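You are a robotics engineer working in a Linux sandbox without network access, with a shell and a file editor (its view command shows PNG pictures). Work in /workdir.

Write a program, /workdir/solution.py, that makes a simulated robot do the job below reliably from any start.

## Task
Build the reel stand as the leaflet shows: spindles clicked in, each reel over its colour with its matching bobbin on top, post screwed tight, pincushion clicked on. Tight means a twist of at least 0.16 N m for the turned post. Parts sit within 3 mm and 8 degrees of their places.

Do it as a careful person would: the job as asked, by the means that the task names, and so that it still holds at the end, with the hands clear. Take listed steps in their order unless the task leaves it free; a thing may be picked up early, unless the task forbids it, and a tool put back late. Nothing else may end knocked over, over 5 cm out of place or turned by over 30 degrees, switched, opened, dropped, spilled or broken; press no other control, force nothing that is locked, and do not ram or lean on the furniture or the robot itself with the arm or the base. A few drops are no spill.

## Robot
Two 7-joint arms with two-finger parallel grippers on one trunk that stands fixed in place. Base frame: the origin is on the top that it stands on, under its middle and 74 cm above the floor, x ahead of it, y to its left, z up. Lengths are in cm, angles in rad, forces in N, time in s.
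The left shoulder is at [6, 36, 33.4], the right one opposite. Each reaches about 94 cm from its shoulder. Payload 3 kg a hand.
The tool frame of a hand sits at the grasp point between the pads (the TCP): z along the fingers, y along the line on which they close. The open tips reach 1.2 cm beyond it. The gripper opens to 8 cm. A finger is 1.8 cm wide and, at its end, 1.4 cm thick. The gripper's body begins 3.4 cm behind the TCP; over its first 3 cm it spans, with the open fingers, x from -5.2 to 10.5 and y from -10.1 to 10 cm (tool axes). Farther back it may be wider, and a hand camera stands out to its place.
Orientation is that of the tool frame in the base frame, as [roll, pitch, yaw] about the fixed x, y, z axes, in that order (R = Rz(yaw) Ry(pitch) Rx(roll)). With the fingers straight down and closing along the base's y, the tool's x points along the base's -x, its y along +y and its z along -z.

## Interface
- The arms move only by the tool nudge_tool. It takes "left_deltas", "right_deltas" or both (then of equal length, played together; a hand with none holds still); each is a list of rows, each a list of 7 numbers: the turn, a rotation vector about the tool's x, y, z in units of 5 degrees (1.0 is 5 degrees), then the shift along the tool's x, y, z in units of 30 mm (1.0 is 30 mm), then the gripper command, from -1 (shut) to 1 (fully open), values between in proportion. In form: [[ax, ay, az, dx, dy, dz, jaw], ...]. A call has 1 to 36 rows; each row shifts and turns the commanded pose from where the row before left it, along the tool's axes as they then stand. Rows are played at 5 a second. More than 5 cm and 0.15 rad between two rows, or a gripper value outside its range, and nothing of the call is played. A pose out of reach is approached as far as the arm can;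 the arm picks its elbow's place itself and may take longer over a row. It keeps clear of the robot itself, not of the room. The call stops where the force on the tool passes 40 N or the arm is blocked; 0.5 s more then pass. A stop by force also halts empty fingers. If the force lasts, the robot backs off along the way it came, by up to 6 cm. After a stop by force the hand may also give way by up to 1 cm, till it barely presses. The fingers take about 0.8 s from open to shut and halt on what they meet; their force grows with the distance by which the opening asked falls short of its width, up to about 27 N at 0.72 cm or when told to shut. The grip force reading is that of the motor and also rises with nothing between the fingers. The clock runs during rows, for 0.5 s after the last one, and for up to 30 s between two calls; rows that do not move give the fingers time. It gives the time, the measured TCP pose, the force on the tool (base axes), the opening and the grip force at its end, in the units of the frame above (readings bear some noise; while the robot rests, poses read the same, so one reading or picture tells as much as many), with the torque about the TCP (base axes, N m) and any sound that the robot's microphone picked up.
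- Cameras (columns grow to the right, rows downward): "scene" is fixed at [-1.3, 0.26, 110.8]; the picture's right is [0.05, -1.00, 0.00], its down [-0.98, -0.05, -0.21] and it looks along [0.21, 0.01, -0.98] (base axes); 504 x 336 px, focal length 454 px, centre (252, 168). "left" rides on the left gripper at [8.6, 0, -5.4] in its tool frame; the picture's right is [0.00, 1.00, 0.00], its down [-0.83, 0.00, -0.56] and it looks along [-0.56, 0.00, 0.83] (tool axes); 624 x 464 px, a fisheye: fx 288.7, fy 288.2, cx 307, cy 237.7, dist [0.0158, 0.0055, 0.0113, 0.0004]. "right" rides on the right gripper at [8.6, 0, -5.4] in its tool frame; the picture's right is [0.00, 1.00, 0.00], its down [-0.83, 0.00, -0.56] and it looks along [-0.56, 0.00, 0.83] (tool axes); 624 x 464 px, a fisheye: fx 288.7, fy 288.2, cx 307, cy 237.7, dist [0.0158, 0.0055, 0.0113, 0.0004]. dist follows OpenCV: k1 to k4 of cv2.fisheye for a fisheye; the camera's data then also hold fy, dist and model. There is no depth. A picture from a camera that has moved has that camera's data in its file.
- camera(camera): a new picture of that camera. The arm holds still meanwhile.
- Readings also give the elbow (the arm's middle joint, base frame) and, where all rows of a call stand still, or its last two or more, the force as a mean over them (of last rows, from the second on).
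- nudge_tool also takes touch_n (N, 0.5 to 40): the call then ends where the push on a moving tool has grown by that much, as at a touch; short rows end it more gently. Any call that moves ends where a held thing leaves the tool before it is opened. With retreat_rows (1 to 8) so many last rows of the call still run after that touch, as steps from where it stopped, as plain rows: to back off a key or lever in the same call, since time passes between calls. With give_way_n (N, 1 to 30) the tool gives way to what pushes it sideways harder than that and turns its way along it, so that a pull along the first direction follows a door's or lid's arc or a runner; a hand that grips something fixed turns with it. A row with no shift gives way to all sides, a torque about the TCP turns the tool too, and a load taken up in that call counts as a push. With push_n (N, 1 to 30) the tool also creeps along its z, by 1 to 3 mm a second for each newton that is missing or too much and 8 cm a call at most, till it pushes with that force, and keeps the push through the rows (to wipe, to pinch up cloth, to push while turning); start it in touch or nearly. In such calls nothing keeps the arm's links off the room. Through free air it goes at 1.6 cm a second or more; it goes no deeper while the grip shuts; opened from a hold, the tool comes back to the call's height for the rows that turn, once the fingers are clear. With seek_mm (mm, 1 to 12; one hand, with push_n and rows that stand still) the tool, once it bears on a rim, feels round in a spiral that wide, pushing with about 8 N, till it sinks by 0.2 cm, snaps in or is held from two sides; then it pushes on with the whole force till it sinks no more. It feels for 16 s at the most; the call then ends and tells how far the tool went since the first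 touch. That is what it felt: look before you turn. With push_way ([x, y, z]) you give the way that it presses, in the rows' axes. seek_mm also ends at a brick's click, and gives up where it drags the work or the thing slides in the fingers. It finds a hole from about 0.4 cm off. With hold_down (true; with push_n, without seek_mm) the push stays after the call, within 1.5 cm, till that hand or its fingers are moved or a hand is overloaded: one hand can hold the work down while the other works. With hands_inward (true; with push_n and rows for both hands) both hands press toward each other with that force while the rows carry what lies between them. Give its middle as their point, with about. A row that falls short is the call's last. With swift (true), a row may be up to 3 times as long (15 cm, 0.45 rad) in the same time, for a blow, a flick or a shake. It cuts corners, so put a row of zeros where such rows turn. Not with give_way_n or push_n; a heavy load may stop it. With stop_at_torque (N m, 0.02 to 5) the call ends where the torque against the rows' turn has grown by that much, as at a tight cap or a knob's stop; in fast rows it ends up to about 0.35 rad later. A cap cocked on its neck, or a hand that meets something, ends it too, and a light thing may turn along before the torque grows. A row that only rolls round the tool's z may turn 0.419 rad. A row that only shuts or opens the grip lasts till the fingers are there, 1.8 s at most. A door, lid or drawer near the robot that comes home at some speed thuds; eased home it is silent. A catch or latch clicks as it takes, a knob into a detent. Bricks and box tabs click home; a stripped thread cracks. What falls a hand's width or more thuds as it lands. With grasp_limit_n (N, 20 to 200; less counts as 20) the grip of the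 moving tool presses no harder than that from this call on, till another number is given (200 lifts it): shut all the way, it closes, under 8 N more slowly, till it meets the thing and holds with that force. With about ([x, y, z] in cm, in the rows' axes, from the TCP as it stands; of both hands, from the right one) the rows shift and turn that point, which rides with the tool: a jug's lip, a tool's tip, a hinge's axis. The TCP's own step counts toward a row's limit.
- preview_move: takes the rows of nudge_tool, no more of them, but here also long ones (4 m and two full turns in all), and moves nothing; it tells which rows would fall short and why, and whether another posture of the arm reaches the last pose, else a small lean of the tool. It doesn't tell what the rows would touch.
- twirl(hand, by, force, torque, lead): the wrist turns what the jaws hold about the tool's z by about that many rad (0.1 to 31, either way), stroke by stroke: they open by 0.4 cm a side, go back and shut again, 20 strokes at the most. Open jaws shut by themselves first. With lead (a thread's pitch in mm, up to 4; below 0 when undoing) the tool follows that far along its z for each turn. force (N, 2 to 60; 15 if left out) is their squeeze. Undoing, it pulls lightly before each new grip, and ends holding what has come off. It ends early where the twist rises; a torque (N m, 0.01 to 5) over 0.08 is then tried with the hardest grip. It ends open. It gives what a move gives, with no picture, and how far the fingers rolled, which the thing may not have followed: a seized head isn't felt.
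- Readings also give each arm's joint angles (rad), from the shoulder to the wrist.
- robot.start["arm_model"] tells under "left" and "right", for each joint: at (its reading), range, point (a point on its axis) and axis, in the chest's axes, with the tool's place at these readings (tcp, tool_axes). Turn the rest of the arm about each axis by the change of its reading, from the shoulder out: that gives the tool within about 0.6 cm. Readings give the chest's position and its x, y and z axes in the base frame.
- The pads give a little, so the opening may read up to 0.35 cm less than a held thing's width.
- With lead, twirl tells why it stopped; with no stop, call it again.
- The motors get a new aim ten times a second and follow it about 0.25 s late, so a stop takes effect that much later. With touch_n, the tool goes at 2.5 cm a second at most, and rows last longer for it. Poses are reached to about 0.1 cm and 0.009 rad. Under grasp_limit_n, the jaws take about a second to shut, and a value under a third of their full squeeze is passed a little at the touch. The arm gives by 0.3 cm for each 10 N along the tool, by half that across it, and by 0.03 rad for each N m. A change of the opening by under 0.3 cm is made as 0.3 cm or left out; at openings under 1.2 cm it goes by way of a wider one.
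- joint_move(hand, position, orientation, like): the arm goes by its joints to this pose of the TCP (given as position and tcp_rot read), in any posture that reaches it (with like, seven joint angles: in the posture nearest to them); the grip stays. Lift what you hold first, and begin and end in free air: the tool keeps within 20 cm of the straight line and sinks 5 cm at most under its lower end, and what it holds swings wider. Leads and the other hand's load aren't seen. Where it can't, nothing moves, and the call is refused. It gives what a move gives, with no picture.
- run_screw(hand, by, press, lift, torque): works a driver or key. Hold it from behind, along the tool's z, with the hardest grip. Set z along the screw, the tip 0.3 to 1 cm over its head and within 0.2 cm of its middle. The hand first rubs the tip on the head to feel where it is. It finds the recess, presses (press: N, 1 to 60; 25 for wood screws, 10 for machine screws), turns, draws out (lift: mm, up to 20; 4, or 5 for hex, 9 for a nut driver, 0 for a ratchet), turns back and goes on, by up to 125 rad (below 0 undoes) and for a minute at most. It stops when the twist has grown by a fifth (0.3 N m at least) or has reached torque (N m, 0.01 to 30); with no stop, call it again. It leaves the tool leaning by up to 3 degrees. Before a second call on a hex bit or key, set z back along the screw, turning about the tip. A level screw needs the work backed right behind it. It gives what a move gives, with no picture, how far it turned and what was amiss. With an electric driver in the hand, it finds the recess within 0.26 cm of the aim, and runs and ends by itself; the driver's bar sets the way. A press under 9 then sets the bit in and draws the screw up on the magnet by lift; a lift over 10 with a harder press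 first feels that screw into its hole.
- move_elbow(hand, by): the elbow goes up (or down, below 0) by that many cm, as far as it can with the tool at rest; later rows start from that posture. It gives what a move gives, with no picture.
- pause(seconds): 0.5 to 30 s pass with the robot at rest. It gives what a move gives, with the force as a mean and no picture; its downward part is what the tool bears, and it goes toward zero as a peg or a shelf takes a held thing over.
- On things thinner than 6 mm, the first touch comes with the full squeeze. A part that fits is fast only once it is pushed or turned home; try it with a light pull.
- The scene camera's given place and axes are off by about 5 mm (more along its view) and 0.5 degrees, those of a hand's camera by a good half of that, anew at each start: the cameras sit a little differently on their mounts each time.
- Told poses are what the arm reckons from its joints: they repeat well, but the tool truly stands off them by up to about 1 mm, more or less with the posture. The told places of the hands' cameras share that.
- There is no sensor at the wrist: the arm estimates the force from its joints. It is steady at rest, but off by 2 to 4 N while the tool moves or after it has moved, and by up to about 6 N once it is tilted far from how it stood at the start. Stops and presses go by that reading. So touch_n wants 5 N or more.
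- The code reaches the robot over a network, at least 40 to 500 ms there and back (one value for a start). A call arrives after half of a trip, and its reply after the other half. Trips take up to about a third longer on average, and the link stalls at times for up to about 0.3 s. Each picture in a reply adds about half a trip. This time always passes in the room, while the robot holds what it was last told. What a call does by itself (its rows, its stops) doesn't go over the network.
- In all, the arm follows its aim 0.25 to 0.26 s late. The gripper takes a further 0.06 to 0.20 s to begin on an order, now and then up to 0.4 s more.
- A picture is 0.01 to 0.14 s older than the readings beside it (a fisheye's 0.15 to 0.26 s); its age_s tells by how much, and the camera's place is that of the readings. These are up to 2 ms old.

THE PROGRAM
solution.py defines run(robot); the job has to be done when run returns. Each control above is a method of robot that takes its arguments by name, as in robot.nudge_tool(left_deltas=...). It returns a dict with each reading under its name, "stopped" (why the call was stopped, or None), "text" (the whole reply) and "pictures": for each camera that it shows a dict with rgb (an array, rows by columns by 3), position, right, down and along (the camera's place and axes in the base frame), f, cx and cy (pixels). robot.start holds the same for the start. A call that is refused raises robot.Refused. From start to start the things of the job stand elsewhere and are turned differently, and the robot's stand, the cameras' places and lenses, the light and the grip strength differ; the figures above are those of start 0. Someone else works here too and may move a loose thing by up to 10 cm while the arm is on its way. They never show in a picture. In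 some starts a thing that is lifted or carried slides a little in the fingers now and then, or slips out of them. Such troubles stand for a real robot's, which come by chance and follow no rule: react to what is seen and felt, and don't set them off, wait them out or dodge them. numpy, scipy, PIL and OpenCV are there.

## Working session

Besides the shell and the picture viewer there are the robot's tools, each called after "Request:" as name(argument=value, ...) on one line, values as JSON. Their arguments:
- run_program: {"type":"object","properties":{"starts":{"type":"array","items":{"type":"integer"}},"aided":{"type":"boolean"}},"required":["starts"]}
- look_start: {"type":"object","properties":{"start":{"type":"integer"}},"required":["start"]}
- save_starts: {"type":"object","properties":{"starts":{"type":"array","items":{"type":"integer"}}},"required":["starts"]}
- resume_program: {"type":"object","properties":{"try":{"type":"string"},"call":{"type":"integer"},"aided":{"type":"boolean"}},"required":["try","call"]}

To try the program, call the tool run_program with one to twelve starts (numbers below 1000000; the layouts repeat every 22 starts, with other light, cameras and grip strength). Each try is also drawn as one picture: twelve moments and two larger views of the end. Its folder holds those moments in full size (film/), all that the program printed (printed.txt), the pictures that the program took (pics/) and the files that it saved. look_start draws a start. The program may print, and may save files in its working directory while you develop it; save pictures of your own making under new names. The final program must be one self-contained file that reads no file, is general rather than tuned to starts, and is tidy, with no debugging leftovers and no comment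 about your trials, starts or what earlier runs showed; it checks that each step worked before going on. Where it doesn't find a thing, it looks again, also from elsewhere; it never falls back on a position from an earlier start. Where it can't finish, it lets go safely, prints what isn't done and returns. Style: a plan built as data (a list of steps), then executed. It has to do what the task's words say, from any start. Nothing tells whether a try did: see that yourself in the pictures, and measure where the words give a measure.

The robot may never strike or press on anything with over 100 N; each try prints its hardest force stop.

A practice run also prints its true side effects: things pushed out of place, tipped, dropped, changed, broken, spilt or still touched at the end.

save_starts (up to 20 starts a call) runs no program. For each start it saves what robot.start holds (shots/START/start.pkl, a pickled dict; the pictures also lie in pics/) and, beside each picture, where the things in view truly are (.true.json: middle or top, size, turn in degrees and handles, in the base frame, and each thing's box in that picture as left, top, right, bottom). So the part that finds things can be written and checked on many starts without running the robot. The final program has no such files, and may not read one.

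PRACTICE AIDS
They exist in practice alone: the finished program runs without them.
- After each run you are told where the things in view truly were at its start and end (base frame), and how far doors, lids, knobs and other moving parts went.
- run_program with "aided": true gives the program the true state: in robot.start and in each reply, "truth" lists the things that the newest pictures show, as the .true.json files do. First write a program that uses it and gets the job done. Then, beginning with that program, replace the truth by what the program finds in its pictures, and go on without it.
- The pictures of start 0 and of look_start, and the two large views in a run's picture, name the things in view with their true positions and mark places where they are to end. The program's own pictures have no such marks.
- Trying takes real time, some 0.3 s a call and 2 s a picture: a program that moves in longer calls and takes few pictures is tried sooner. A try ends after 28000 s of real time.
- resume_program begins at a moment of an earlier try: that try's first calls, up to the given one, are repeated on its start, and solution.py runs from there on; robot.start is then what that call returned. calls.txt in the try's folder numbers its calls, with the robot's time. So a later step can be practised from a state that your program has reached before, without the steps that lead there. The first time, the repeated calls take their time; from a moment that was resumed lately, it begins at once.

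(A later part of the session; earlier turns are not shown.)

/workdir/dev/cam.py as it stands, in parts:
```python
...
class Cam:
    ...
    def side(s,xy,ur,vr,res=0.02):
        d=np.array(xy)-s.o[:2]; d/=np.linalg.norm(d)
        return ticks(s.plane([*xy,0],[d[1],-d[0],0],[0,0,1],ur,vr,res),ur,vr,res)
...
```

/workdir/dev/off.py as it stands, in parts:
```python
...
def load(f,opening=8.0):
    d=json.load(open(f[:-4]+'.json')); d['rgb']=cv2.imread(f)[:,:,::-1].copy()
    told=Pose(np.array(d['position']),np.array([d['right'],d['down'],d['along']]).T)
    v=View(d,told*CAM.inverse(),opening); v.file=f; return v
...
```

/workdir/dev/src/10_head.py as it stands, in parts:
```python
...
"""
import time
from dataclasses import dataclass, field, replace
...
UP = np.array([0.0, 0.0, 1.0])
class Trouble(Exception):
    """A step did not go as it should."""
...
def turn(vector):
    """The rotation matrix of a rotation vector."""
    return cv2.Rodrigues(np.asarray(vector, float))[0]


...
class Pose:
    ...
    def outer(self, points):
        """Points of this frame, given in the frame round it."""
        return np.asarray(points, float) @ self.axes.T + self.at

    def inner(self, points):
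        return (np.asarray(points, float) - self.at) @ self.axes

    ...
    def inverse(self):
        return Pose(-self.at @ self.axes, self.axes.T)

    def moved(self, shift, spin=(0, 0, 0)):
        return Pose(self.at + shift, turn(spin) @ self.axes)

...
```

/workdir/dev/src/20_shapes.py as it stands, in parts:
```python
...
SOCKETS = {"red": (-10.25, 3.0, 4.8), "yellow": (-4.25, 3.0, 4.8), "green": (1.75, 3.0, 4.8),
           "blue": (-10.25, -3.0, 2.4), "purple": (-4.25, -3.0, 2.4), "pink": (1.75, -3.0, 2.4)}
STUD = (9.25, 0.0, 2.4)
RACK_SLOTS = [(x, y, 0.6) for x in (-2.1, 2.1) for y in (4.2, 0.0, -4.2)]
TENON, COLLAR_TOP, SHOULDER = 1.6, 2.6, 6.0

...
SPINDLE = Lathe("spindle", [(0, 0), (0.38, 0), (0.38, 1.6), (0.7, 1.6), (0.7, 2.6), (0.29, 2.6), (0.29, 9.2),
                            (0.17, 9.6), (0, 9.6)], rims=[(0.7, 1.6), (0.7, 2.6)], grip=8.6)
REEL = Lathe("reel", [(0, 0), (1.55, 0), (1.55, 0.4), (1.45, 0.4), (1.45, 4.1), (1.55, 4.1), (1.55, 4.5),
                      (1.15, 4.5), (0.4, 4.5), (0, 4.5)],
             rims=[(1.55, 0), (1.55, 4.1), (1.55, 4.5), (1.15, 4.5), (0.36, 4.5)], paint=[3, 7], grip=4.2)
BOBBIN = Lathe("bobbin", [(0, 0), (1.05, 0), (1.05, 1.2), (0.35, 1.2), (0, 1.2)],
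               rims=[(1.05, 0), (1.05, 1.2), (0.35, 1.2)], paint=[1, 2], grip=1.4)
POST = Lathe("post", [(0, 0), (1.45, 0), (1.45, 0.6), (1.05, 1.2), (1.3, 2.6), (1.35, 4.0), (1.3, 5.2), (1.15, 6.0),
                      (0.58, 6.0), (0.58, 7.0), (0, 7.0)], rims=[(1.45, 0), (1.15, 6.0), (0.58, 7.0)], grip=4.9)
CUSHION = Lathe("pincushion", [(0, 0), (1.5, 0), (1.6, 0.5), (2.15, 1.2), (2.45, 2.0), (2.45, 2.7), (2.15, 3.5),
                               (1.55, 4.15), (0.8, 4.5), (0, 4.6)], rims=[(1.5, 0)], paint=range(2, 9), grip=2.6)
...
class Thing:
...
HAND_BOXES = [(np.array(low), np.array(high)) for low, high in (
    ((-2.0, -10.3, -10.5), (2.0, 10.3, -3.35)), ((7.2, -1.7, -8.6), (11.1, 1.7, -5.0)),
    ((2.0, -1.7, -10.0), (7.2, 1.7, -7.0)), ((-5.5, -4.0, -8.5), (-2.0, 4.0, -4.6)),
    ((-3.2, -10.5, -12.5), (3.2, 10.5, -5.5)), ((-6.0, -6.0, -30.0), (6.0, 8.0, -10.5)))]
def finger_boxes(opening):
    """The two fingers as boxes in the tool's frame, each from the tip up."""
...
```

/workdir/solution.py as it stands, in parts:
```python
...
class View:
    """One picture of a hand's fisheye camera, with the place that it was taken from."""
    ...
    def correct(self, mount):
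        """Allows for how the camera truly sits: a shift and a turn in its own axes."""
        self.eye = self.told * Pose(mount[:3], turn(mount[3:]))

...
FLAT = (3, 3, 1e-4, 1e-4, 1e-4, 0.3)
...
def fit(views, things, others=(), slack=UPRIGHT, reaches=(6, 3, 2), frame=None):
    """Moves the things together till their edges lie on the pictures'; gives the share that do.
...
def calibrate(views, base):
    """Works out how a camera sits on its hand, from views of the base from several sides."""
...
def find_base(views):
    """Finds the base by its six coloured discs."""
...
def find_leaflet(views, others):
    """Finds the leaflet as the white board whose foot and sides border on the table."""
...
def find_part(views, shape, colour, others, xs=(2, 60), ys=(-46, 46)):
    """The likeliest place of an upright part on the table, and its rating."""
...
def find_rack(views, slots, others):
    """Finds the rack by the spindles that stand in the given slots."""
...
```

```bash
cd /workdir; cat dev/src/50_arm.py dev/trace.py dev/exp.sh dev/off.py; cat tmp/m.py; sed -n '/^def run/,$p' solution.py
```

```text
# ---------------------------------------------------------------- arms

def hand_pose(at, yaw=0.0, tilt=0.0):
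    """Fingers down and the camera facing along yaw; a tilt above zero swings the fingers forward."""
    return Pose(np.array(at, float), turn(yaw * UP) @ turn([0, -tilt, 0]) @ np.diag([-1.0, 1.0, -1.0]))


def yaw_of(pose):
    return np.arctan2(-pose.axes[0, 1], pose.axes[1, 1])


def spin_between(first, second):
    """The rotation vector, in the first pose's axes, that turns it into the second."""
    return Rotation.from_matrix(first.axes.T @ second.axes).as_rotvec()


def steps_along(start, waypoints, step, swing=0.14):
    """Poses along straight lines through the waypoints."""
    poses = []
    for end in waypoints:
        spin, shift = spin_between(start, end), end.at - start.at
        count = int(np.ceil(max(np.linalg.norm(shift) / step, np.linalg.norm(spin) / swing, 1e-6)))
        poses += [Pose(start.at + shift * k / count, start.axes @ turn(spin * k / count)) for k in range(1, count + 1)]
        start = end
    return poses


class Arm:
    def __init__(self, robot, side):
        self.robot, self.side = robot, side
        self.sign = 1 if side == "left" else -1
        self.foot = np.array([*robot.start["arm_model"][side]["point"][0][:2], 0.0])
        self.mount = np.zeros(6)
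        self.read(robot.start)
        self.aim, self.asked = self.pose, self.opening

    def read(self, reply):
        self.reply = reply
        self.pose = Pose(np.array(reply[f"{self.side}_position"], float),
                         Rotation.from_euler("xyz", reply[f"{self.side}_tcp_rot"]).as_matrix())
        self.opening = reply[f"{self.side}_gripper_width"]
        self.force = np.array(reply[f"{self.side}_contact_force"], float)
        return reply

    def rows(self, poses):
        rows, last = [], self.aim
        for pose in poses:
            rows.append([*map(float, np.degrees(spin_between(last, pose)) / 5), *map(float, last.inner(pose.at) / 3),
                         float(np.clip(self.asked / 4 - 1, -1, 1))])
            last = pose
        return {f"{self.side}_deltas": rows}

    def move(self, *waypoints, step=4.0, rest=0, **options):
        """Goes through the waypoints; tells whether the call ran to its end."""
        poses = steps_along(self.aim, waypoints, step) + [waypoints[-1]] * rest
        for first in range(0, len(poses), 36):
            batch = poses[first:first + 36]
            self.read(self.robot.nudge_tool(**self.rows(batch), **options))
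            self.aim = batch[-1]
            trace(self, options)
            if self.reply["stopped"] or "push_n" in options:
                self.aim = self.pose
            if self.reply["stopped"]:
                return False
        return True

    def travel(self, *waypoints, step=4.0, **options):
        """A move through free air, which has to arrive."""
        arrived = self.move(*waypoints, step=step, **options)
        strayed = np.linalg.norm(self.pose.at - self.aim.at) > 0.5 or np.linalg.norm(spin_between(self.pose, self.aim)) > 0.04
        if not arrived or strayed:
            self.aim = self.pose
            raise Trouble(f"the {self.side} arm did not get where it was sent ({self.reply['stopped']})")

    def reaches(self, waypoints):
        poses = steps_along(self.aim, waypoints, 30.0, 1.0)
        return "fall short" not in self.robot.preview_move(**self.rows(poses))["text"]

    def jaws(self, opening, **options):
        self.asked = opening
        self.move(self.aim, **options)

    def look(self):
        """A picture taken once the arm has come to rest."""
        self.read(self.robot.pause(seconds=0.5))
        view = View(self.robot.camera(camera=self.side)["pictures"][self.side], self.pose, self.opening)
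        view.correct(self.mount)
        return view


np.set_printoptions(precision=3,suppress=True,linewidth=220)
def trace(arm, options=None):
    r=arm.reply
    extra=[l for l in r['text'].split('\n') if not l.startswith(('left','right','chest','t:'))]
    print(f"   [{r['t']}] {arm.side[0]} {arm.pose.at} err {(arm.pose.at-arm.aim.at).round(2)} {arm.aim.axes@spin_between(arm.aim,arm.pose)} f {arm.force} w {arm.opening} {options or ''} {r['stopped'] or ''} {' | '.join(extra)}")
#!/bin/sh
cd /workdir; cat dev/src/[1-5]*.py dev/trace.py - > solution.py
"""offline helpers: load saved pictures as Views"""
import glob,json,os,sys,time
import numpy as np, cv2
sys.path.insert(0,'/workdir/dev')
np.set_printoptions(precision=3,suppress=True,linewidth=200)
for _f in sorted(glob.glob('/workdir/dev/src/*.py')): exec(compile(open(_f).read(),_f,'exec'))
from cam import hcat,vcat,ticks
CAM=Pose(np.array([8.6,0,-5.4]),np.array([[0,1,0],[-0.8268,0,-0.5625],[-0.5625,0,0.8268]]).T)
def load(f,opening=8.0):
    d=json.load(open(f[:-4]+'.json')); d['rgb']=cv2.imread(f)[:,:,::-1].copy()
    told=Pose(np.array(d['position']),np.array([d['right'],d['down'],d['along']]).T)
    v=View(d,told*CAM.inverse(),opening); v.file=f; return v
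def views(s,side): return [load(f) for f in sorted(glob.glob(f'/workdir/data/s{s}/*{side}.png'))[1:]]
def truth(s):
    T={}
    for c in ['scene','left','right']:
        for t in json.load(open(f'/workdir/shots/{s%22}/pics/000_{c}.true.json'))['things']: T[(t['name'],tuple(t['centre']))]=t
    return list(T.values())
def true_base(s):
    b=[t for t in truth(s) if t['name']=='stepped base'][0]; return standing(*b['centre'][:2],0,np.radians(b['yaw']))
def draw(v,sets,k=2,crop=None,pad=25):
    im=cv2.resize(np.clip(v.rgb,0,255).astype(np.uint8)[:,:,::-1],None,fx=k,fy=k,interpolation=cv2.INTER_CUBIC); al=[]
    for P,c in sets:
        uv=v.project(P) if np.shape(P)[-1]==3 else P; al.append(uv)
        for p in uv: cv2.circle(im,tuple(np.round((p+.5)*k-.5).astype(int)),0 if k<3 else 1,c,-1 if k>=3 else 2)
    if crop:
        al=np.vstack(al); lo=np.maximum((al.min(0)-pad)*k,0).astype(int); hi=((al.max(0)+pad)*k).astype(int); im=im[lo[1]:hi[1],lo[0]:hi[0]]
    return im[::-1,::-1].copy()
def plane(v,o,u,w,ur,vr,res):
    a=np.arange(ur[0],ur[1],res); b=np.arange(vr[1],vr[0],-res)
    P=np.asarray(o,float)+a[None,:,None]*np.asarray(u,float)+b[:,None,None]*np.asarray(w,float)
    return np.clip(v.sample(v.project(P)),0,255).astype(np.uint8)[:,:,::-1].copy()
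STARTS=[4,9,14,6,19,20,15,1]
exec(open('dev/off.py').read())
ims=[]
for s in STARTS:
    t0=time.time(); L=views(s,'left'); R=views(s,'right'); V=L[:2]+R[:2]; T={t['name']:t for t in truth(s)}
    base=find_base(V); tb=true_base(s); leaf=find_leaflet(V,[base]); things=[base,leaf]; out=[]
    for sh,cols in ((CUSHION,['red']),(REEL,SOCKETS),(BOBBIN,SOCKETS),(POST,[''])):
        for c in cols:
            p,sc=find_part(V,sh,c,things); q=fit(V,[p],things,reaches=(4,2)); things.append(p)
            e=np.linalg.norm(p.pose.at[:2]-T[p.name]['centre'][:2]) if p.name in T else -1
            out.append(f'{c[:2]}{sh.name[0]} {sc:.2f}/{e:.1f}')
    rack,sc=find_rack(V,RACK_SLOTS,things); sp=[Thing(SPINDLE,rack.pose*Pose(np.array(k))) for k in RACK_SLOTS]
    q=fit(V,[rack]+sp,things,FLAT,(3,2))
    e=[min(np.linalg.norm(p.pose.at[:2]-t['centre'][:2]) for p in sp) for t in truth(s) if t['name']=='spindle']
    print(s,(base.pose.at-tb.at)[:2].round(1),' '.join(out),f'rack {sc:.2f} {q:.2f} {max(e):.1f}',round(time.time()-t0,1))
    things+=[rack]+sp
    if s in (4,19):
        for v in (L[0],R[0],load(f'data/s{s}/000_left.png') if s==4 else L[7]): ims.append(cv2.resize(draw(v,[(m[1],(0,0,255)) for m in match_outlines([v],things,[],2)]),None,fx=.42,fy=.42,interpolation=cv2.INTER_AREA))
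cv2.imwrite('tmp/a.jpg',vcat([hcat(ims[:3]),hcat(ims[3:])]))
def run(robot):
    L,R=Arm(robot,'left'),Arm(robot,'right')
    for A in (R,L): A.travel(hand_pose([*A.pose.at[:2],38]),hand_pose([32,55*A.sign,36]))
    V=[]
    for A in (R,L):
        v=[]
        for y in (27,8): A.travel(hand_pose([26,y*A.sign,26],0,-.25)); v.append(A.look())
        base=find_base(v); c=base.pose.outer([-4.25,0,0])
        for y,z in ((0.9,17),(0,14),(-0.9,17),(-1.8,17),(-2.7,20)):
            A.travel(hand_pose(c+z*UP,y*A.sign)); v.append(A.look())
        A.mount,e=calibrate(v,base); print('mount',A.mount,e,'near only',calibrate(v[2:],base)); 
        for w in v:
            w.correct(A.mount); b=replace(base); q=fit([w],[b],slack=(3,3,3,1e-4,1e-4,.3)); print(b.pose.outer([-4.25,0,0]),yaw_of(b.pose),q)
        V+=v[:2]
        A.travel(hand_pose(c+26*UP,-1.2*A.sign),hand_pose([32,(55 if A is R else 20)*A.sign,36]))
    base=find_base(V); leaf=find_leaflet(V,[base]); rack,sc=find_rack(V,RACK_SLOTS,[base,leaf])
    sp=[Thing(SPINDLE,rack.pose*Pose(np.array(k))) for k in RACK_SLOTS]; fit(V,[rack]+sp,[base],FLAT,(3,2))
    A=L; A.jaws(2.6); left=list(sp); done=[]
    for s,col in zip(sp[:4],SOCKETS):
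        yaw=-0.6
        A.travel(hand_pose([*s.pose.at[:2],24],yaw),hand_pose(s.pose.at+12*UP,yaw)); v=A.look()
        q=fit([v],[rack]+left,[base],(3,3,3,1e-4,1e-4,.3),(5,3,2)); print('rack',s.pose.at,q)
        t=replace(s); q=fit([v],[t],[rack]+[o for o in left if o is not s],reaches=(2,2)); print('alone',t.pose.at,q)
        g=hand_pose(s.pose.at+8.6*UP,yaw); A.travel(g.moved(2.5*UP),g,step=1); A.look(); A.jaws(0); held=A.pose.inverse()*s.pose; left.remove(s)
        A.travel(g.moved(3*UP),step=1); A.travel(g.moved(15*UP))
        h=base.pose.outer(SOCKETS[col]); A.travel(hand_pose([*h[:2],24],yaw),hand_pose(h+10.5*UP,yaw)); v=A.look()
        s.pose=A.pose*held
        q=fit([v],[base],done+[s],(3,3,3,1e-4,1e-4,.3),(5,3,2)); h=base.pose.outer(SOCKETS[col]); print('hole',h,q)
        t=replace(s); q=fit([v],[t],[],(3,3,3,.01,.01,1e-4),(4,2,2)); print('held',held.at,(A.pose.inverse()*t.pose).at,t.pose.axis,q)
        A.travel(hand_pose(h+9*UP,yaw),step=.5); A.look()
        A.move(hand_pose(h+6.6*UP,yaw),step=.3,touch_n=8); A.look()
        A.move(A.aim,rest=14,push_n=25); A.look()
        A.jaws(2.6); A.move(A.aim.moved(5*UP)); A.look(); s.pose=Pose(h-1.6*UP); done.append(s)
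        print([t for t in A.reply.get('truth',[]) if t['name']=='spindle'])
        A.travel(hand_pose([*h[:2],24],yaw))
```

```bash
cd /workdir; ls runs; sed -n 1,200p runs/009_start4/printed.txt | cut -c1-260 | tail -32; python3 - <<'E'
import pickle
d=pickle.load(open('shots/0/start.pkl','rb')); print(list(d.keys())); print(d['arm_model']['left'])
E
nproc
```

```text
003_start0
004_start13
005_start13
006_start13
007_start0
007_start1
007_start10
007_start13
007_start14
007_start17
007_start18
007_start2
007_start21
007_start4
007_start6
007_start9
008_start1
008_start14
008_start15
008_start19
008_start20
008_start4
008_start6
008_start9
009_start4
[34.39   4.398  0.029] -1.701044105696833 0.9171496033668518
[34.365  4.419 -0.02 ] -1.7011352893470477 0.8953242301940918
   [67.1] l [31.93 20.06 36.1 ] err [-0.07  0.06  0.1 ] [-0.004 -0.     0.006] f [-0.1 -0.2 -1.9] w 8.0   
   [72.0] l [31.93 20.03 36.11] err [-0.07  0.03  0.11] [-0.002 -0.     0.001] f [ 0.   0.1 -1.8] w 2.56   
   [75.7] l [ 35.72 -24.76  12.71] err [-0.1  -0.01  0.11] [0.001 0.003 0.001] f [ 0.7 -0.4 -1.3] w 2.56   
rack [ 35.79  -24.601   0.566] 0.8096397519111633
alone [ 35.819 -24.619   0.566] 0.7803353071212769
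   [78.5] l [ 35.76 -24.58   9.27] err [-0.03  0.02  0.1 ] [0.003 0.002 0.001] f [ 0.2  0.1 -0.4] w 2.56   
   [81.0] l [ 35.75 -24.59   9.3 ] err [-0.04  0.01  0.13] [0.001 0.003 0.001] f [ 0.3  0.1 -0.1] w 0.57   
   [82.2] l [ 35.76 -24.59  12.29] err [-0.03  0.01  0.12] [0.001 0.003 0.001] f [ 0.9 -0.1 -2. ] w 0.57   
   [83.4] l [ 35.72 -24.57  24.23] err [-0.07  0.03  0.06] [0.003 0.002 0.001] f [ 0.4  0.  -1.1] w 0.57   
   [86.4] l [38.13  9.94 15.48] err [-0.02  0.03  0.18] [0.    0.001 0.001] f [ 0.9 -0.3 -0.8] w 0.56   
hole [38.103  9.924  4.787] 0.8985410332679749
held [-0.066  0.019  8.734] [ 0.012 -0.004  8.659] [0. 0. 1.] 0.6983823776245117
   [89.1] l [38.11  9.9  13.94] err [ 0.01 -0.02  0.15] [0.001 0.003 0.001] f [ 0.4  0.6 -0.8] w 0.56   
   [92.5] l [38.1   9.91 12.25] err [-0.   -0.01  0.86] [0.003 0.002 0.001] f [-0.5  0.   1.4] w 0.56 {'touch_n': 8} stopped in row 8 (left hand): the force on the tool changed by as much as was asked; the commanded pose now lies on the row's line, as far alon
   [97.4] l [38.2   9.87 12.09] err [ 0.1  -0.04 -0.16] [-0.002 -0.002 -0.   ] f [-4.9  3.7 22.8] w 0.56 {'push_n': 25}  heard: snap
   [100.2] l [38.22  9.86 12.08] err [ 0.02 -0.01 -0.01] [-0.002 -0.003  0.   ] f [-0.2  0.3 -1.3] w 2.56   
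   [101.2] l [38.02  9.98 16.28] err [-0.18  0.11 -0.81] [-0.003 -0.003 -0.   ] f [-0.7  0.8 -2.1] w 2.56   
[{'name': 'spindle', 'centre': [38.2, 9.9, 8.2], 'size': [1.4, 1.4, 9.6], 'yaw': -171.0, 'tilt': 0, 'foot_top_z': [3.4, 13.0]}, {'name': 'spindle', 'centre': [36.4, -28.8, 5.4], 'size': [1.4, 1.4, 9.6], 'yaw': -172.0, 'tilt': 0, 'foot_top_z': [0.6, 10.2]}, {'n
   [103.5] l [37.94 10.03 23.23] err [-0.16  0.11 -0.77] [-0.002 -0.005  0.001] f [ 0.1  1.  -1.4] w 2.56   
Traceback (most recent call last):
  File "solution.py", line 712, in run
    A.travel(hand_pose([*h[:2],24],yaw))
    ~~~~~~~~^^^^^^^^^^^^^^^^^^^^^^^^^^^^
  File "solution.py", line 655, in travel
    raise Trouble(f"the {self.side} arm did not get where it was sent ({self.reply['stopped']})")
<run_path>.Trouble: the left arm did not get where it was sent (None)
['stopped', 'text', 't', 'left_position', 'left_tcp_rot', 'left_contact_force', 'left_wrist_torque', 'left_gripper_width', 'left_grip_force', 'left_joint angles', 'left_elbow', 'right_position', 'right_tcp_rot', 'right_contact_force', 'right_wrist_torque', 'right_gripper_width', 'right_grip_force', 'right_joint angles', 'right_elbow', 'chest position', 'chest axes', 'pictures', 'arm_model']
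{'at': [0.53198, 0.13422, -0.02094, 2.09614, 0.00332, 0.91159, 0.50981], 'range': [[-2.86234, 2.86234], [-1.72788, 1.72788], [-2.86234, 2.86234], [0.10472, 3.03687], [-2.86234, 2.86234], [-0.57596, 3.12414], [-3.64774, 2.07694]], 'point': [[6.0, 36.0, 0.0], [6.0, 36.0, 0.0], [9.64, 33.85, 31.32], [16.78, 29.86, 30.22], [47.67, 12.58, 13.2], [47.67, 12.58, 13.2], [55.35, 8.29, 2.5]], 'axis': [[0.0, 0.0, -1.0], [0.5073, 0.8618, 0.0], [-0.1153, 0.0679, -0.991], [0.4893, 0.8721, 0.0028], [-0.69, 0.3852, 0.6128], [0.4875, 0.8731, 0.0002], [0.0003, -0.0003, 1.0]], 'slides': [False, False, False, False, False, False, False], 'tcp': [55.35, 8.29, -7.5], 'tool_axes': [[-1.0, -0.0006, 0.0003], [-0.0006, 1.0, 0.0003], [-0.0003, 0.0003, -1.0]]}
2
```

View /workdir/start0/pics/000_scene.png

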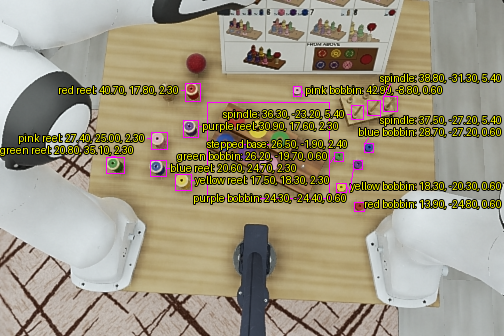

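```bash
cd /workdir; cat > dev/src/50_arm.py <<'E'
# ---------------------------------------------------------------- arms

def hand_pose(at, yaw=0.0, tilt=0.0):
    """Fingers down and the camera facing along yaw; a tilt above zero swings the fingers forward."""
    return Pose(np.array(at, float), turn(yaw * UP) @ turn([0, -tilt, 0]) @ np.diag([-1.0, 1.0, -1.0]))


def yaw_of(pose):
    return np.arctan2(-pose.axes[0, 1], pose.axes[1, 1])


def wrapped(angle):
    return (angle + np.pi) % (2 * np.pi) - np.pi


def spin_between(first, second):
    """The rotation vector, in the first pose's axes, that turns it into the second."""
    return Rotation.from_matrix(first.axes.T @ second.axes).as_rotvec()


def at_height(pose, height):
    return Pose(np.array([*pose.at[:2], height]), pose.axes)


def steps_along(start, waypoints, step, swing=0.14):
    """Poses along straight lines through the waypoints."""
    poses = []
    for end in waypoints:
        spin, shift = spin_between(start, end), end.at - start.at
        count = int(np.ceil(max(np.linalg.norm(shift) / step, np.linalg.norm(spin) / swing, 1e-6)))
        poses += [Pose(start.at + shift * k / count, start.axes @ turn(spin * k / count)) for k in range(1, count + 1)]
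        start = end
    return poses


class Arm:
    """One arm with its gripper and camera. Every move is reckoned from the pose last measured."""

    def __init__(self, robot, side):
        self.robot, self.side = robot, side
        self.sign = 1 if side == "left" else -1
        self.foot = np.array([*robot.start["arm_model"][side]["point"][0][:2], 0.0])
        self.home = hand_pose([32, 55 * self.sign, 36])
        self.mount = np.zeros(6)
        self.load, self.hold = None, None
        self.read(robot.start)
        self.asked = self.opening

    def read(self, reply):
        self.reply = reply
        self.pose = Pose(np.array(reply[f"{self.side}_position"], float),
                         Rotation.from_euler("xyz", reply[f"{self.side}_tcp_rot"]).as_matrix())
        self.opening = reply[f"{self.side}_gripper_width"]
        self.force = np.array(reply[f"{self.side}_contact_force"], float)
        self.torque = np.array(reply[f"{self.side}_wrist_torque"], float)
        if self.load:
            self.load.pose = self.pose * self.hold

    def bearing(self, pose):
        return np.arctan2(*(pose.at - self.foot)[1::-1])

    def twist(self, pose):
        """How far the last joint stands from the middle of its range at that pose."""
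        return wrapped(yaw_of(pose) - self.bearing(pose) + self.sign * np.pi / 4)

    def sweep(self, start, end):
        """Waypoints from one pose to another that turn the wrist the way its range allows."""
        swing = self.twist(end) - self.twist(start) + wrapped(self.bearing(end) - self.bearing(start))
        rest = spin_between(start.moved(0, swing * UP), end)
        return [Pose(start.at + share * (end.at - start.at), turn(share * swing * UP) @ start.axes @ turn(share * rest))
                for share in np.linspace(0, 1, int(abs(swing)) + 2)[1:]]

    def rows(self, poses):
        jaw = float(np.clip(self.asked / 4 - 1, -1, 1))
        return [[*map(float, np.degrees(spin_between(last, pose)) / 5), *map(float, last.inner(pose.at) / 3), jaw]
                for last, pose in zip([self.pose] + poses, poses)]

    def reaches(self, waypoints):
        rows = self.rows(steps_along(self.pose, waypoints, 20.0, 1.0))
        return "fall short" not in self.robot.preview_move(**{f"{self.side}_deltas": rows})["text"]

    def move(self, *waypoints, step=4.0, swing=0.14, rest=0, **options):
        """Goes through the waypoints and stays for `rest` rows; tells whether nothing stopped it."""
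        poses = steps_along(self.pose, waypoints, step, swing) + [waypoints[-1]] * rest
        rows = self.rows(poses)
        for first in range(0, len(rows), 36):
            self.read(self.robot.nudge_tool(**{f"{self.side}_deltas": rows[first:first + 36]}, **options))
            trace(self, poses[min(first + 35, len(poses) - 1)], options)
            if self.reply["stopped"]:
                return False
        return True

    def travel(self, *waypoints, **options):
        """A move through free air, which has to arrive."""
        if not self.move(*waypoints, **options) or np.linalg.norm(self.pose.at - waypoints[-1].at) > 1.5:
            raise Trouble(f"the {self.side} arm did not get where it was sent")

    def jaws(self, opening, **options):
        self.asked = opening
        self.move(self.pose, **options)

    def look(self):
        """A picture taken once the arm has come to rest."""
        self.read(self.robot.pause(seconds=0.5))
        view = View(self.robot.camera(camera=self.side)["pictures"][self.side], self.pose, self.opening)
        view.correct(self.mount)
        return view


E
cat > dev/trace.py <<'E'
np.set_printoptions(precision=3,suppress=True,linewidth=220)
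def trace(arm, aim, options=None):
    r=arm.reply
    extra=[l for l in r['text'].split('\n') if not l.startswith(('left','right','chest','t:'))]
    print(f"   [{r['t']}] {arm.side[0]} {arm.pose.at} err {(arm.pose.at-aim.at).round(2)} f {arm.force} tz {arm.torque[2]} w {arm.opening} {options or ''} {(r['stopped'] or '')[:90]} {' | '.join(e for e in extra if not e.startswith('stopped'))[:200]}")
def note(*a): print(*a)
E
cat > dev/src/60_bench.py <<'E'
# ---------------------------------------------------------------- the table and what is on it

def clearance(hand, opening, cloud):
    """How near the hand comes to any point of the cloud."""
    points = hand.inner(cloud[np.linalg.norm(cloud - hand.outer([0, 0, -12]), axis=1) < 25])
    gaps = [np.maximum(np.maximum(low - points, points - high), 0) for low, high in HAND_BOXES + finger_boxes(opening)]
    return float(np.sqrt(min((gap ** 2).sum(axis=1).min(initial=100.0) for gap in gaps)))


def corners(boxes):
    return np.array([[x, y, z] for box in boxes for x, y, z in itertools.product(*zip(*box))])


def headroom(hand, opening):
    """How far the hand's lowest corner is above the table."""
    return hand.outer(corners(HAND_BOXES + finger_boxes(opening)))[:, 2].min()


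class Bench:
    """Knows where the things are, keeps that up to date, and moves the arms among them."""

    def __init__(self, robot):
        self.robot = robot
        self.arms = [Arm(robot, "left"), Arm(robot, "right")]
        self.base = self.leaflet = self.rack = None
        self.parts = []

    def things(self, *without):
        return [thing for thing in [self.base, self.leaflet, self.rack, *self.parts] if thing and thing not in without]

    def cloud(self, *without):
        return np.vstack([thing.pose.outer(thing.shape.cloud) for thing in self.things(*without)] + [np.zeros((0, 3))])

    def stand(self):
        return [self.base] + [part for part in self.parts if part.fitted]

    def strain(self, arm, hand):
        """A guess at how hard a pose is for the arm: 0 is easy, over 1 is likely out of reach."""
        outline = np.vstack([np.linspace(a, b, 7) for box in HAND_BOXES[:5]
                             for a, b in itertools.combinations(corners([box])[::2], 2)])
        nearest = min(np.linalg.norm((hand.outer(outline) - other.foot)[:, :2], axis=1).min() for other in self.arms)
        pole = np.linalg.norm(hand.outer(outline)[:, :2], axis=1).min()
        wrist = np.linalg.norm((hand.outer([0, 0, -23]) - arm.foot)[:2])
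        return max(abs(arm.twist(hand)) / 2.75, 10.2 / nearest, 3.5 / pole, 27 / wrist, wrist / 80, 0.7) / 0.3 - 0.7 / 0.3

    def route(self, arm, goal, beyond=()):
        """Waypoints up, across and down to the goal that are clear of all things and within reach."""
        hanging = (arm.pose.at - arm.load.pose.at)[2] if arm.load else 1.2
        cloud = self.cloud(arm.load)
        for rise, via in itertools.product((0, 7), ([], [(30, 0)], [(36, 24 * arm.sign)])):
            height = SKYLINE + hanging + rise
            stops = [at_height(arm.pose, max(height, arm.pose.at[2]))]
            end = at_height(goal, max(height, goal.at[2]))
            for x, y in via:
                stops += [Pose(np.array([x, y, stops[0].at[2]]), stops[0].axes), Pose(np.array([x, y, end.at[2]]), end.axes)]
            path = stops[:1] + [pose for pair in zip(stops, stops[1:] + [end]) for pose in arm.sweep(*pair)]
            if (min(clearance(pose, 8.0, cloud) for pose in steps_along(path[0], path[1:], 4.0, 0.4)) > 1.0
                    and arm.reaches(path + [goal, *beyond])):
                return path + [goal]
        return None

    def park(self, arm):
        if np.linalg.norm(arm.pose.at - arm.home.at) > 3:
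            arm.travel(*(self.route(arm, arm.home) or [at_height(arm.pose, 38), arm.home]))

    def go(self, arm, goal, beyond=()):
        """Takes the hand to the goal, with the other arm out of the way; tells whether there is a way."""
        for other in self.arms:
            if other is not arm:
                self.park(other)
        path = self.route(arm, goal, beyond)
        if path:
            arm.travel(*path)
        return bool(path)

    def set_up(self):
        """Looks over the table with both hands, calibrates their cameras and finds every thing."""
        for arm in self.arms:
            arm.travel(at_height(arm.pose, 38), arm.home)
        survey = []
        for arm in self.arms:
            views = [arm.look() for y in (27, 8) if self.go(arm, hand_pose([26, y * arm.sign, 26], 0, -0.25))]
            survey += views
            self.base = find_base(views)
            self.leaflet = find_leaflet(views, [self.base])
            middle = self.base.pose.outer(SOCKETS["yellow"] * np.array([1, 0, 0]))
            near = [arm.look() for yaw, z in ((0.9, 17), (0, 15), (-0.9, 17), (-1.8, 17), (-2.7, 20))
                    if self.go(arm, hand_pose(middle + z * UP, yaw * arm.sign))]
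            arm.mount, miss = calibrate(views + near, self.base)
            note('mount', arm.mount, miss, len(near))
        self.base = find_base(survey)
        self.leaflet = find_leaflet(survey, [self.base])
        for shape, colours in ((CUSHION, ["red"]), (REEL, SOCKETS), (BOBBIN, SOCKETS), (POST, [""])):
            for colour in colours:
                part, rating = find_part(survey, shape, colour, self.things())
                fit(survey, [part], self.things(), reaches=(4, 2))
                self.parts.append(part)
                note(part.name, part.pose.at, rating)
        self.rack, rating = find_rack(survey, RACK_SLOTS, self.things())
        spindles = [Thing(SPINDLE, self.rack.pose * Pose(np.array(slot))) for slot in RACK_SLOTS]
        fit(survey, [self.rack] + spindles, self.things(), FLAT, (3, 2))
        self.parts += spindles


SKYLINE = 14.5


E
sed -i 's/^import time$/import itertools/' dev/src/10_head.py
sed -i 's/TENON, COLLAR_TOP, SHOULDER = 1.6/TENON, COLLAR_TOP, SHOULDER = 1.4/' dev/src/20_shapes.py
sed -i 's/^import glob,json,os,sys,time/import glob,json,os,sys,time,pickle/' dev/off.py
cat > dev/exp.sh <<'E'
#!/bin/sh
cd /workdir; cat dev/src/[1-6]*.py dev/trace.py - > solution.py
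E
cat > tmp/exp1.py <<'E'
import pickle
FREE=(3,3,3,1e-4,1e-4,.3)
def keep(v,tag,B):
    keep.n+=1
    print('pic',keep.n,tag)
keep.n=0
def choose(B,arms,part_pose,hold,opening,part,above):
    cloud=B.cloud(part); opts=[]
    for arm in arms:
        for spin in np.arange(0,2*np.pi,np.pi/24):
            hand=part_pose*Pose(np.zeros(3),turn(spin*UP))*hold.inverse()
            s=B.strain(arm,hand)
            if s<1.15:
                c=min(clearance(hand.moved(l*UP),opening,cloud) for l in (0,2))
                if c>0.2: opts.append((min(c,1.2)-0.8*s-0.05*abs(arm.twist(hand)),c,s,arm,hand))
    opts.sort(key=lambda o:-o[0])
    for sc,c,s,arm,hand in opts[:12]:
        if B.go(arm,hand.moved(above*UP),[hand]):
            print('chose',arm.side,round(yaw_of(hand),2),'clear',round(c,2),'strain',round(s,2)); return arm,hand
    raise Trouble('no way')
def pick(B,part):
    sh=part.shape; hold=hand_pose(sh.grip*UP).inverse(); op=min(2*sh.radius+1.6,8) if sh is not SPINDLE else 2.4
    arms=[B.arms[0] if part.pose.at[1]<0 else B.arms[1]]
    above=sh.height-sh.grip+2.5
    for a in arms: a.asked=op
    arm,hand=choose(B,arms,part.pose,hold,op,part,above)
    v=arm.look(); old=part.pose.at
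    if sh is SPINDLE:
        g=[B.rack]+[p for p in B.parts if p.shape is SPINDLE and not p.fitted]; q=fit([v],g,B.things(*g),FREE,(5,3,2))
    else: q=fit([v],[part],B.things(part),reaches=(8,4,2))
    print(part.name,'seen',part.pose.at,(part.pose.at-old).round(2),round(q,2))
    hand=hand.moved(part.pose.at-old)
    arm.travel(hand.moved((above-.5)*UP),hand,step=1)
    arm.jaws(0); arm.hold=arm.pose.inverse()*part.pose; arm.load=part
    arm.travel(arm.pose.moved(3*UP),step=1)
    return arm
def bring(B,arm,seat,entry,gap=1.5):
    part=arm.load; op=min(2*part.shape.radius+1,8) if part.shape is not SPINDLE else 2.4
    goal=B.base.pose*Pose(np.array(seat)); arm,hand=choose(B,[arm],goal,arm.hold,op,part,entry+gap) if 1 else 0
    v=arm.look(); q=fit([v],B.stand(),B.things(*B.stand()),FREE,(5,3,2)); g2=B.base.pose*Pose(np.array(seat))
    t=replace(part); q2=fit([v],[t],[],(3,3,3,.01,.01,1e-4),(4,2,2))
    print('seat',g2.at,(g2.at-goal.at).round(2),round(q,2),'held',arm.hold.at,(arm.pose.inverse()*t.pose).at,round(q2,2))
    h=np.array([arm.hold.at[0],0,arm.hold.at[2]]); foot=arm.pose.outer(h)
    return arm.pose.moved(g2.at-foot),op
def finish(B,arm,seat,op):
    part=arm.load; arm.load=None; arm.jaws(op); part.pose=B.base.pose*Pose(np.array(seat)); part.fitted=True
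    arm.travel(arm.pose.moved((part.shape.height-part.shape.grip+5)*UP),step=1.5); v=arm.look()
    q=fit([v],B.stand(),B.things(*B.stand()),FREE,(5,3,2))
    t=replace(part); q2=fit([v],[t],B.things(part),(3,3,3,1e-4,1e-4,1e-4),(4,2,2)); print('done',part.name,round(q,2),round(q2,2),B.base.pose.inner(t.pose.at)-seat, 'base yaw',np.degrees(yaw_of(B.base.pose)).round(1))
def run(robot):
    B=Bench(robot); B.set_up()
    for col in SOCKETS:
        part=[p for p in B.parts if p.shape is SPINDLE and not p.fitted][0]; seat=SOCKETS[col]-TENON*UP
        arm=pick(B,part); hand,op=bring(B,arm,seat,TENON)
        arm.travel(hand.moved((TENON+1.2)*UP),hand.moved((TENON+.4)*UP),step=.5)
        arm.move(hand.moved(-.5*UP),step=.3,touch_n=8)
        print('over seat',(arm.pose.at-hand.at).round(2))
        arm.move(arm.pose,rest=14,push_n=25); print('over seat',(arm.pose.at-hand.at).round(2),[k for k in arm.reply if not k.startswith(('left','right','chest'))])
        finish(B,arm,seat,op)
    for row in (['green','yellow','red'],['pink','purple','blue']):
        for sh,z,entry in ((REEL,1.2,7),(BOBBIN,5.7,2.5)):
            for col in row:
                part=[p for p in B.parts if p.shape is sh and p.colour==col][0]; seat=SOCKETS[col]+z*UP
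                arm=pick(B,part); hand,op=bring(B,arm,seat,entry)
                arm.travel(hand.moved((entry+1.2)*UP),hand.moved((entry+.4)*UP),step=.5)
                arm.move(hand.moved(-.3*UP),step=.4,touch_n=6)
                print('over seat',(arm.pose.at-hand.at).round(2))
                finish(B,arm,seat,op)
    part=[p for p in B.parts if p.shape is POST][0]
    arm=pick(B,part); hand,op=bring(B,arm,STUD,1.4)
    pickle.dump((B.base.pose.at,B.base.pose.axes,[a.mount for a in B.arms],hand.at,hand.axes),open('state.pkl','wb'))
    print('STATE',repr(B.base.pose.at),yaw_of(B.base.pose),[a.mount.tolist() for a in B.arms],hand.at.tolist(),yaw_of(hand),[(p.name,p.pose.at) for p in B.parts if not p.fitted])
E
dev/exp.sh < tmp/exp1.py; python3 -c "import ast;ast.parse(open('solution.py').read())"
```

```text
(no output)
```

Request:
run_program(starts=[0], aided=true)

```text
start 0: the program crashed; ended at 243 s after 170 calls; force stops 0; side effects: none; picture: runs/010_start0/film.png
truly, at the start (base frame, cm): stepped base middle [26.5, -1.9, 2.4], turned -114.0 degrees; red reel middle [40.7, 17.8, 2.3], turned -166.0 degrees; red bobbin middle [13.9, -24.8, 0.6], turned -168.0 degrees; yellow reel middle [17.5, 18.3, 2.3], turned 157.0 degrees; yellow bobbin middle [18.3, -20.3, 0.6], turned -160.0 degrees; green reel middle [20.8, 35.1, 2.3], turned 166.0 degrees; green bobbin middle [26.2, -19.7, 0.6], turned 176.0 degrees; blue reel middle [20.6, 24.7, 2.3], turned -166.0 degrees; blue bobbin middle [28.7, -27.2, 0.6], turned 178.0 degrees; purple reel middle [30.9, 17.6, 2.3], turned 175.0 degrees; purple bobbin middle [24.3, -24.4, 0.6], turned 160.0 degrees; pink reel middle [27.4, 25.0, 2.3], turned 155.0 degrees; pink bobbin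 middle [42.9, -8.8, 0.6], turned 161.0 degrees; spindle middle [36.3, -23.2, 5.4], turned -163.0 degrees; spindle middle [37.5, -27.2, 5.4], turned -163.0 degrees; spindle middle [38.8, -31.3, 5.4], turned -163.0 degrees
truly, at the end (base frame, cm): stepped base middle [26.6, -2.0, 2.4], turned -114.0 degrees; red reel middle [40.7, 17.8, 2.3], turned -166.0 degrees; red bobbin middle [13.9, -24.8, 0.6], turned -168.0 degrees; yellow reel middle [17.5, 18.3, 2.3], turned 157.0 degrees; yellow bobbin middle [18.3, -20.3, 0.6], turned -160.0 degrees; green bobbin middle [26.2, -19.7, 0.6], turned 176.0 degrees; blue reel middle [20.6, 24.7, 2.3], turned -166.0 degrees; blue bobbin middle [28.7, -27.2, 0.6], turned 178.0 degrees; purple reel middle [30.9, 17.6, 2.3], turned 175.0 degrees; purple bobbin middle [24.3, -24.4, 0.6], turned 160.0 degrees; pink reel middle [27.4, 25.0, 2.3], turned 155.0 degrees; pink bobbin middle [42.9, -8.8, 0.6], turned 161.0 degrees; spindle middle [33.5, 6.1, 8.2], turned -142.0 degrees; spindle middle [31.0, 0.6, 8.2], turned -149.0 degrees; spindle middle [28.6, -4.9, 8.2], turned -158.0 degrees; spindle middle [28.0, 8.5, 5.8], turned -137.0 degrees
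 [-1.4  5.9 22.8] tz 0.06 w 0.54 {'push_n': 25}  heard: snap
over seat [ 0.06 -0.09  0.08] ['stopped', 'text', 't', 'heard', 'truth', 'pictures']
   [215.6] l [25.52  3.14  9.73] err [-0.1   0.1  -0.04] f [ 0.9 -0.4 -1.9] tz 0.01 w 2.43   
   [217.1] l [25.55  3.06 15.03] err [ 0.03 -0.08 -0.7 ] f [-0.4 -0.8 -3.6] tz -0.1 w 2.43   
done spindle 0.92 0.85 [-0.017 -0.079  0.114] base yaw -114.3
   [221.6] l [ 42.76 -29.9   12.9 ] err [-0.07 -0.05  0.02] f [ 0.5  0.5 -1.2] tz -0.09 w 2.43   
chose left -1.79 clear 4.81 strain 0.81
spindle seen [ 42.847 -29.944   0.575] [ 0.02 -0.09 -0.2 ] 0.78
   [224.1] l [ 42.9  -29.91   9.18] err [0.05 0.03 0.  ] f [ 0.3 -0.1 -2.3] tz 0.12 w 2.43   
   [225.1] l [ 42.89 -29.93   9.17] err [-0.01 -0.02 -0.01] f [ 0.1  0.9 -2.9] tz 0.03 w 0.59   
   [226.3] l [ 42.86 -29.92  12.16] err [-0.03  0.01 -0.01] f [-1.5  0.7 -1.5] tz -0.12 w 0.59   
   [230.2] l [23.15 -2.39 12.42] err [ 0.02 -0.01 -0.1 ] f [-0.7  0.7 -2. ] tz 0.0 w 0.59   
chose left -2.66 clear 1.44 strain 0.0
seat [23.125 -2.396  1.015] [ 0.03 -0.04 -0.01] 0.88 held [-0.058 -0.07   8.595] [-0.072  0.03   8.5  ] 0.77
   [232.6] l [23.09 -2.41 11.48] err [-0.05 -0.03  0.07] f [ 0.   0.8 -1.2] tz 0.0 w 0.59   
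   [234.8] l [23.17 -2.43  9.69] err [ 0.03 -0.05  0.58] f [-0.1  2.1 -1.4] tz 0.07 w 0.59 {'touch_n': 8} stopped in row 8 (left hand): the force on the tool changed by as much as was asked; the c 
over seat [ 0.03 -0.05  0.08]
   [238.3] l [23.23 -2.47  9.53] err [ 0.06 -0.04 -0.16] f [-3.8  7.4 23.8] tz -0.05 w 0.59 {'push_n': 25}  heard: snap
over seat [ 0.09 -0.09 -0.08] ['stopped', 'text', 't', 'heard', 'truth', 'pictures']
   [240.2] l [23.21 -2.4   9.52] err [-0.02  0.07 -0.01] f [-0.4  1.1 -2.5] tz -0.02 w 2.4   
   [241.6] l [23.08 -2.41 14.87] err [-0.13 -0.01 -0.65] f [ 0.2  1.6 -3. ] tz -0.02 w 2.4   
done spindle 0.89 0.87 [-0.039  0.028  0.045] base yaw -114.2
Traceback (most recent call last):
  File "solution.py", line 868, in run
    arm=pick(B,part); hand,op=bring(B,arm,seat,entry)
  File "solution.py", line 830, in pick
    arm,hand=choose(B,arms,part.pose,hold,op,part,above)
             ~~~~~~^^^^^^^^^^^^^^^^^^^^^^^^^^^^^^^^^^^^^
  File "solution.py", line 824, in choose
    raise Trouble('no way')
<run_path>.Trouble: no way
```

```bash
cd /workdir; grep -v '^   \[' runs/010_start0/printed.txt | cut -c1-200; grep -E 'push_n|touch_n' runs/010_start0/printed.txt | cut -c1-130
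```

```text
mount [-0.107 -0.157  0.014 -0.001  0.     0.002] 0.19369390368115086 5
mount [ 0.195 -0.22  -0.017 -0.006 -0.003  0.001] 0.2049656638468365 5
red pincushion [48.438 17.413  0.   ] 0.702900461912779
red reel [40.714 17.808  0.   ] 0.718707876330134
yellow reel [17.465 18.282  0.   ] 0.732805978670425
green reel [20.744 35.178  0.   ] 0.6816207794144052
blue reel [20.551 24.713  0.   ] 0.6747358669097829
purple reel [30.959 17.604  0.   ] 0.6620585456393817
pink reel [27.422 25.073  0.   ] 0.7306254123803733
red bobbin [ 13.961 -24.799  -0.   ] 0.7744707745787597
yellow bobbin [ 18.372 -20.289  -0.   ] 0.7953402618699982
green bobbin [ 26.228 -19.647  -0.   ] 0.746395398879485
blue bobbin [ 28.799 -27.17   -0.   ] 0.7531568089736299
purple bobbin [ 24.343 -24.401  -0.   ] 0.756850015856422
pink bobbin [42.997 -8.836 -0.   ] 0.7823509442753999
post [40.146 24.172  0.   ] 0.7294373171670097
chose left -1.92 clear 1.33 strain 0.44
spindle seen [ 36.304 -23.211   0.629] [ 0.02 -0.    0.03] 0.8
chose left -1.59 clear 5.98 strain 0.0
seat [33.338  6.201  3.387] [-0.06 -0.03 -0.01] 0.95 held [0.063 0.089 8.591] [ 0.227 -0.001  8.326] 0.79
over seat [ 0.02 -0.06  0.14]
over seat [ 0.12 -0.12  0.01] ['stopped', 'text', 't', 'heard', 'truth', 'pictures']
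done spindle 0.95 0.86 [-0.13  -0.051  0.264] base yaw -114.2
chose left -1.92 clear 1.33 strain 0.61
spindle seen [ 37.569 -27.252   0.604] [ 0.   -0.04 -0.03] 0.8
chose left -1.73 clear 4.2 strain 0.0
seat [30.969  0.729  3.433] [0.01 0.   0.03] 0.92 held [-0.009 -0.05   8.576] [ 0.226 -0.006  8.24 ] 0.75
over seat [ 0.07 -0.03  0.08]
over seat [ 0.11 -0.19 -0.05] ['stopped', 'text', 't', 'heard', 'truth', 'pictures']
done spindle 0.9 0.87 [-0.071 -0.019  0.134] base yaw -114.3
chose left -1.92 clear 1.33 strain 0.79
spindle seen [ 38.839 -31.246   0.645] [0.01 0.01 0.04] 0.78
chose left -1.87 clear 3.99 strain 0.0
seat [28.553 -4.786  3.428] [0.03 0.01 0.02] 0.88 held [-0.012  0.01   8.525] [0.2   0.021 8.235] 0.8
over seat [-0.01 -0.03  0.02]
over seat [ 0.06 -0.14 -0.05] ['stopped', 'text', 't', 'truth', 'pictures']
done spindle 0.89 0.84 [-0.118 -0.018  0.207] base yaw -114.2
chose left -1.79 clear 2.41 strain 0.47
spindle seen [ 40.35  -21.863   0.723] [0.04 0.11 0.08] 0.76
chose left -1.33 clear 1.33 strain 0.23
seat [28.032  8.558  1.009] [ 0.02 -0.04 -0.04] 0.92 held [-0.048  0.013  8.567] [0.139 0.007 8.316] 0.84
over seat [ 0.02 -0.02  0.25]
over seat [ 0.1  -0.14  0.14] ['stopped', 'text', 't', 'heard', 'truth', 'pictures']
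done spindle 0.92 0.89 [-0.155 -0.135  0.369] base yaw -114.4
chose left -1.79 clear 2.41 strain 0.64
spindle seen [ 41.582 -25.842   0.779] [-0.01  0.03  0.06] 0.81
chose left -0.69 clear 1.26 strain 0.02
seat [25.569  3.13   1.049] [-0.03  0.02  0.06] 0.92 held [0.013 0.023 8.641] [0.128 0.006 8.462] 0.9
over seat [ 0.07 -0.06  0.22]
over seat [ 0.06 -0.09  0.08] ['stopped', 'text', 't', 'heard', 'truth', 'pictures']
done spindle 0.92 0.85 [-0.017 -0.079  0.114] base yaw -114.3
chose left -1.79 clear 4.81 strain 0.81
spindle seen [ 42.847 -29.944   0.575] [ 0.02 -0.09 -0.2 ] 0.78
chose left -2.66 clear 1.44 strain 0.0
seat [23.125 -2.396  1.015] [ 0.03 -0.04 -0.01] 0.88 held [-0.058 -0.07   8.595] [-0.072  0.03   8.5  ] 0.77
over seat [ 0.03 -0.05  0.08]
over seat [ 0.09 -0.09 -0.08] ['stopped', 'text', 't', 'heard', 'truth', 'pictures']
done spindle 0.89 0.87 [-0.039  0.028  0.045] base yaw -114.2
Traceback (most recent call last):
  File "solution.py", line 868, in run
    arm=pick(B,part); hand,op=bring(B,arm,seat,entry)
  File "solution.py", line 830, in pick
    arm,hand=choose(B,arms,part.pose,hold,op,part,above)
             ~~~~~~^^^^^^^^^^^^^^^^^^^^^^^^^^^^^^^^^^^^^
  File "solution.py", line 824, in choose
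    raise Trouble('no way')
<run_path>.Trouble: no way
   [113.7] l [33.37  6.08 12.12] err [ 0.02 -0.06  0.64] f [-0.5  0.5 -1.5] tz 0.1 w 0.59 {'touch_n': 8} stopped in row 8 (left ha
   [117.3] l [33.47  6.02 11.99] err [ 0.1  -0.06 -0.13] f [-3.6  6.  24.8] tz -0.03 w 0.59 {'push_n': 25}  heard: snap
   [137.6] l [31.    0.73 12.09] err [ 0.07 -0.03  0.58] f [-0.3  0.4  0.2] tz 0.01 w 0.59 {'touch_n': 8} stopped in row 8 (left h
   [141.1] l [31.04  0.57 11.96] err [ 0.04 -0.16 -0.13] f [-3.   6.6 25.9] tz -0.02 w 0.59 {'push_n': 25}  heard: snap
   [161.8] l [28.55 -4.83 11.97] err [-0.01 -0.03  0.52] f [-1.4 -0.2 -1.9] tz 0.05 w 0.59 {'touch_n': 8} stopped in row 8 (left h
   [165.3] l [28.62 -4.94 11.9 ] err [ 0.07 -0.11 -0.07] f [-6.9  5.5 24.5] tz -0.03 w 0.59 {'push_n': 25}  
   [185.2] l [28.06  8.57  9.83] err [ 0.02 -0.02  0.75] f [ 1.2 -0.3 -1.1] tz -0.01 w 0.57 {'touch_n': 8} stopped in row 7 (left 
   [188.8] l [28.14  8.45  9.72] err [ 0.08 -0.12 -0.11] f [-1.6  6.5 26. ] tz 0.0 w 0.57 {'push_n': 25}  heard: snap
   [210.0] l [25.63  3.07  9.91] err [ 0.07 -0.06  0.72] f [0.  0.3 0.1] tz -0.01 w 0.51 {'touch_n': 8} stopped in row 7 (left han
   [213.6] l [25.62  3.04  9.77] err [-0.01 -0.03 -0.14] f [-1.4  5.9 22.8] tz 0.06 w 0.54 {'push_n': 25}  heard: snap
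   [234.8] l [23.17 -2.43  9.69] err [ 0.03 -0.05  0.58] f [-0.1  2.1 -1.4] tz 0.07 w 0.59 {'touch_n': 8} stopped in row 8 (left h
   [238.3] l [23.23 -2.47  9.53] err [ 0.06 -0.04 -0.16] f [-3.8  7.4 23.8] tz -0.05 w 0.59 {'push_n': 25}  heard: snap
```

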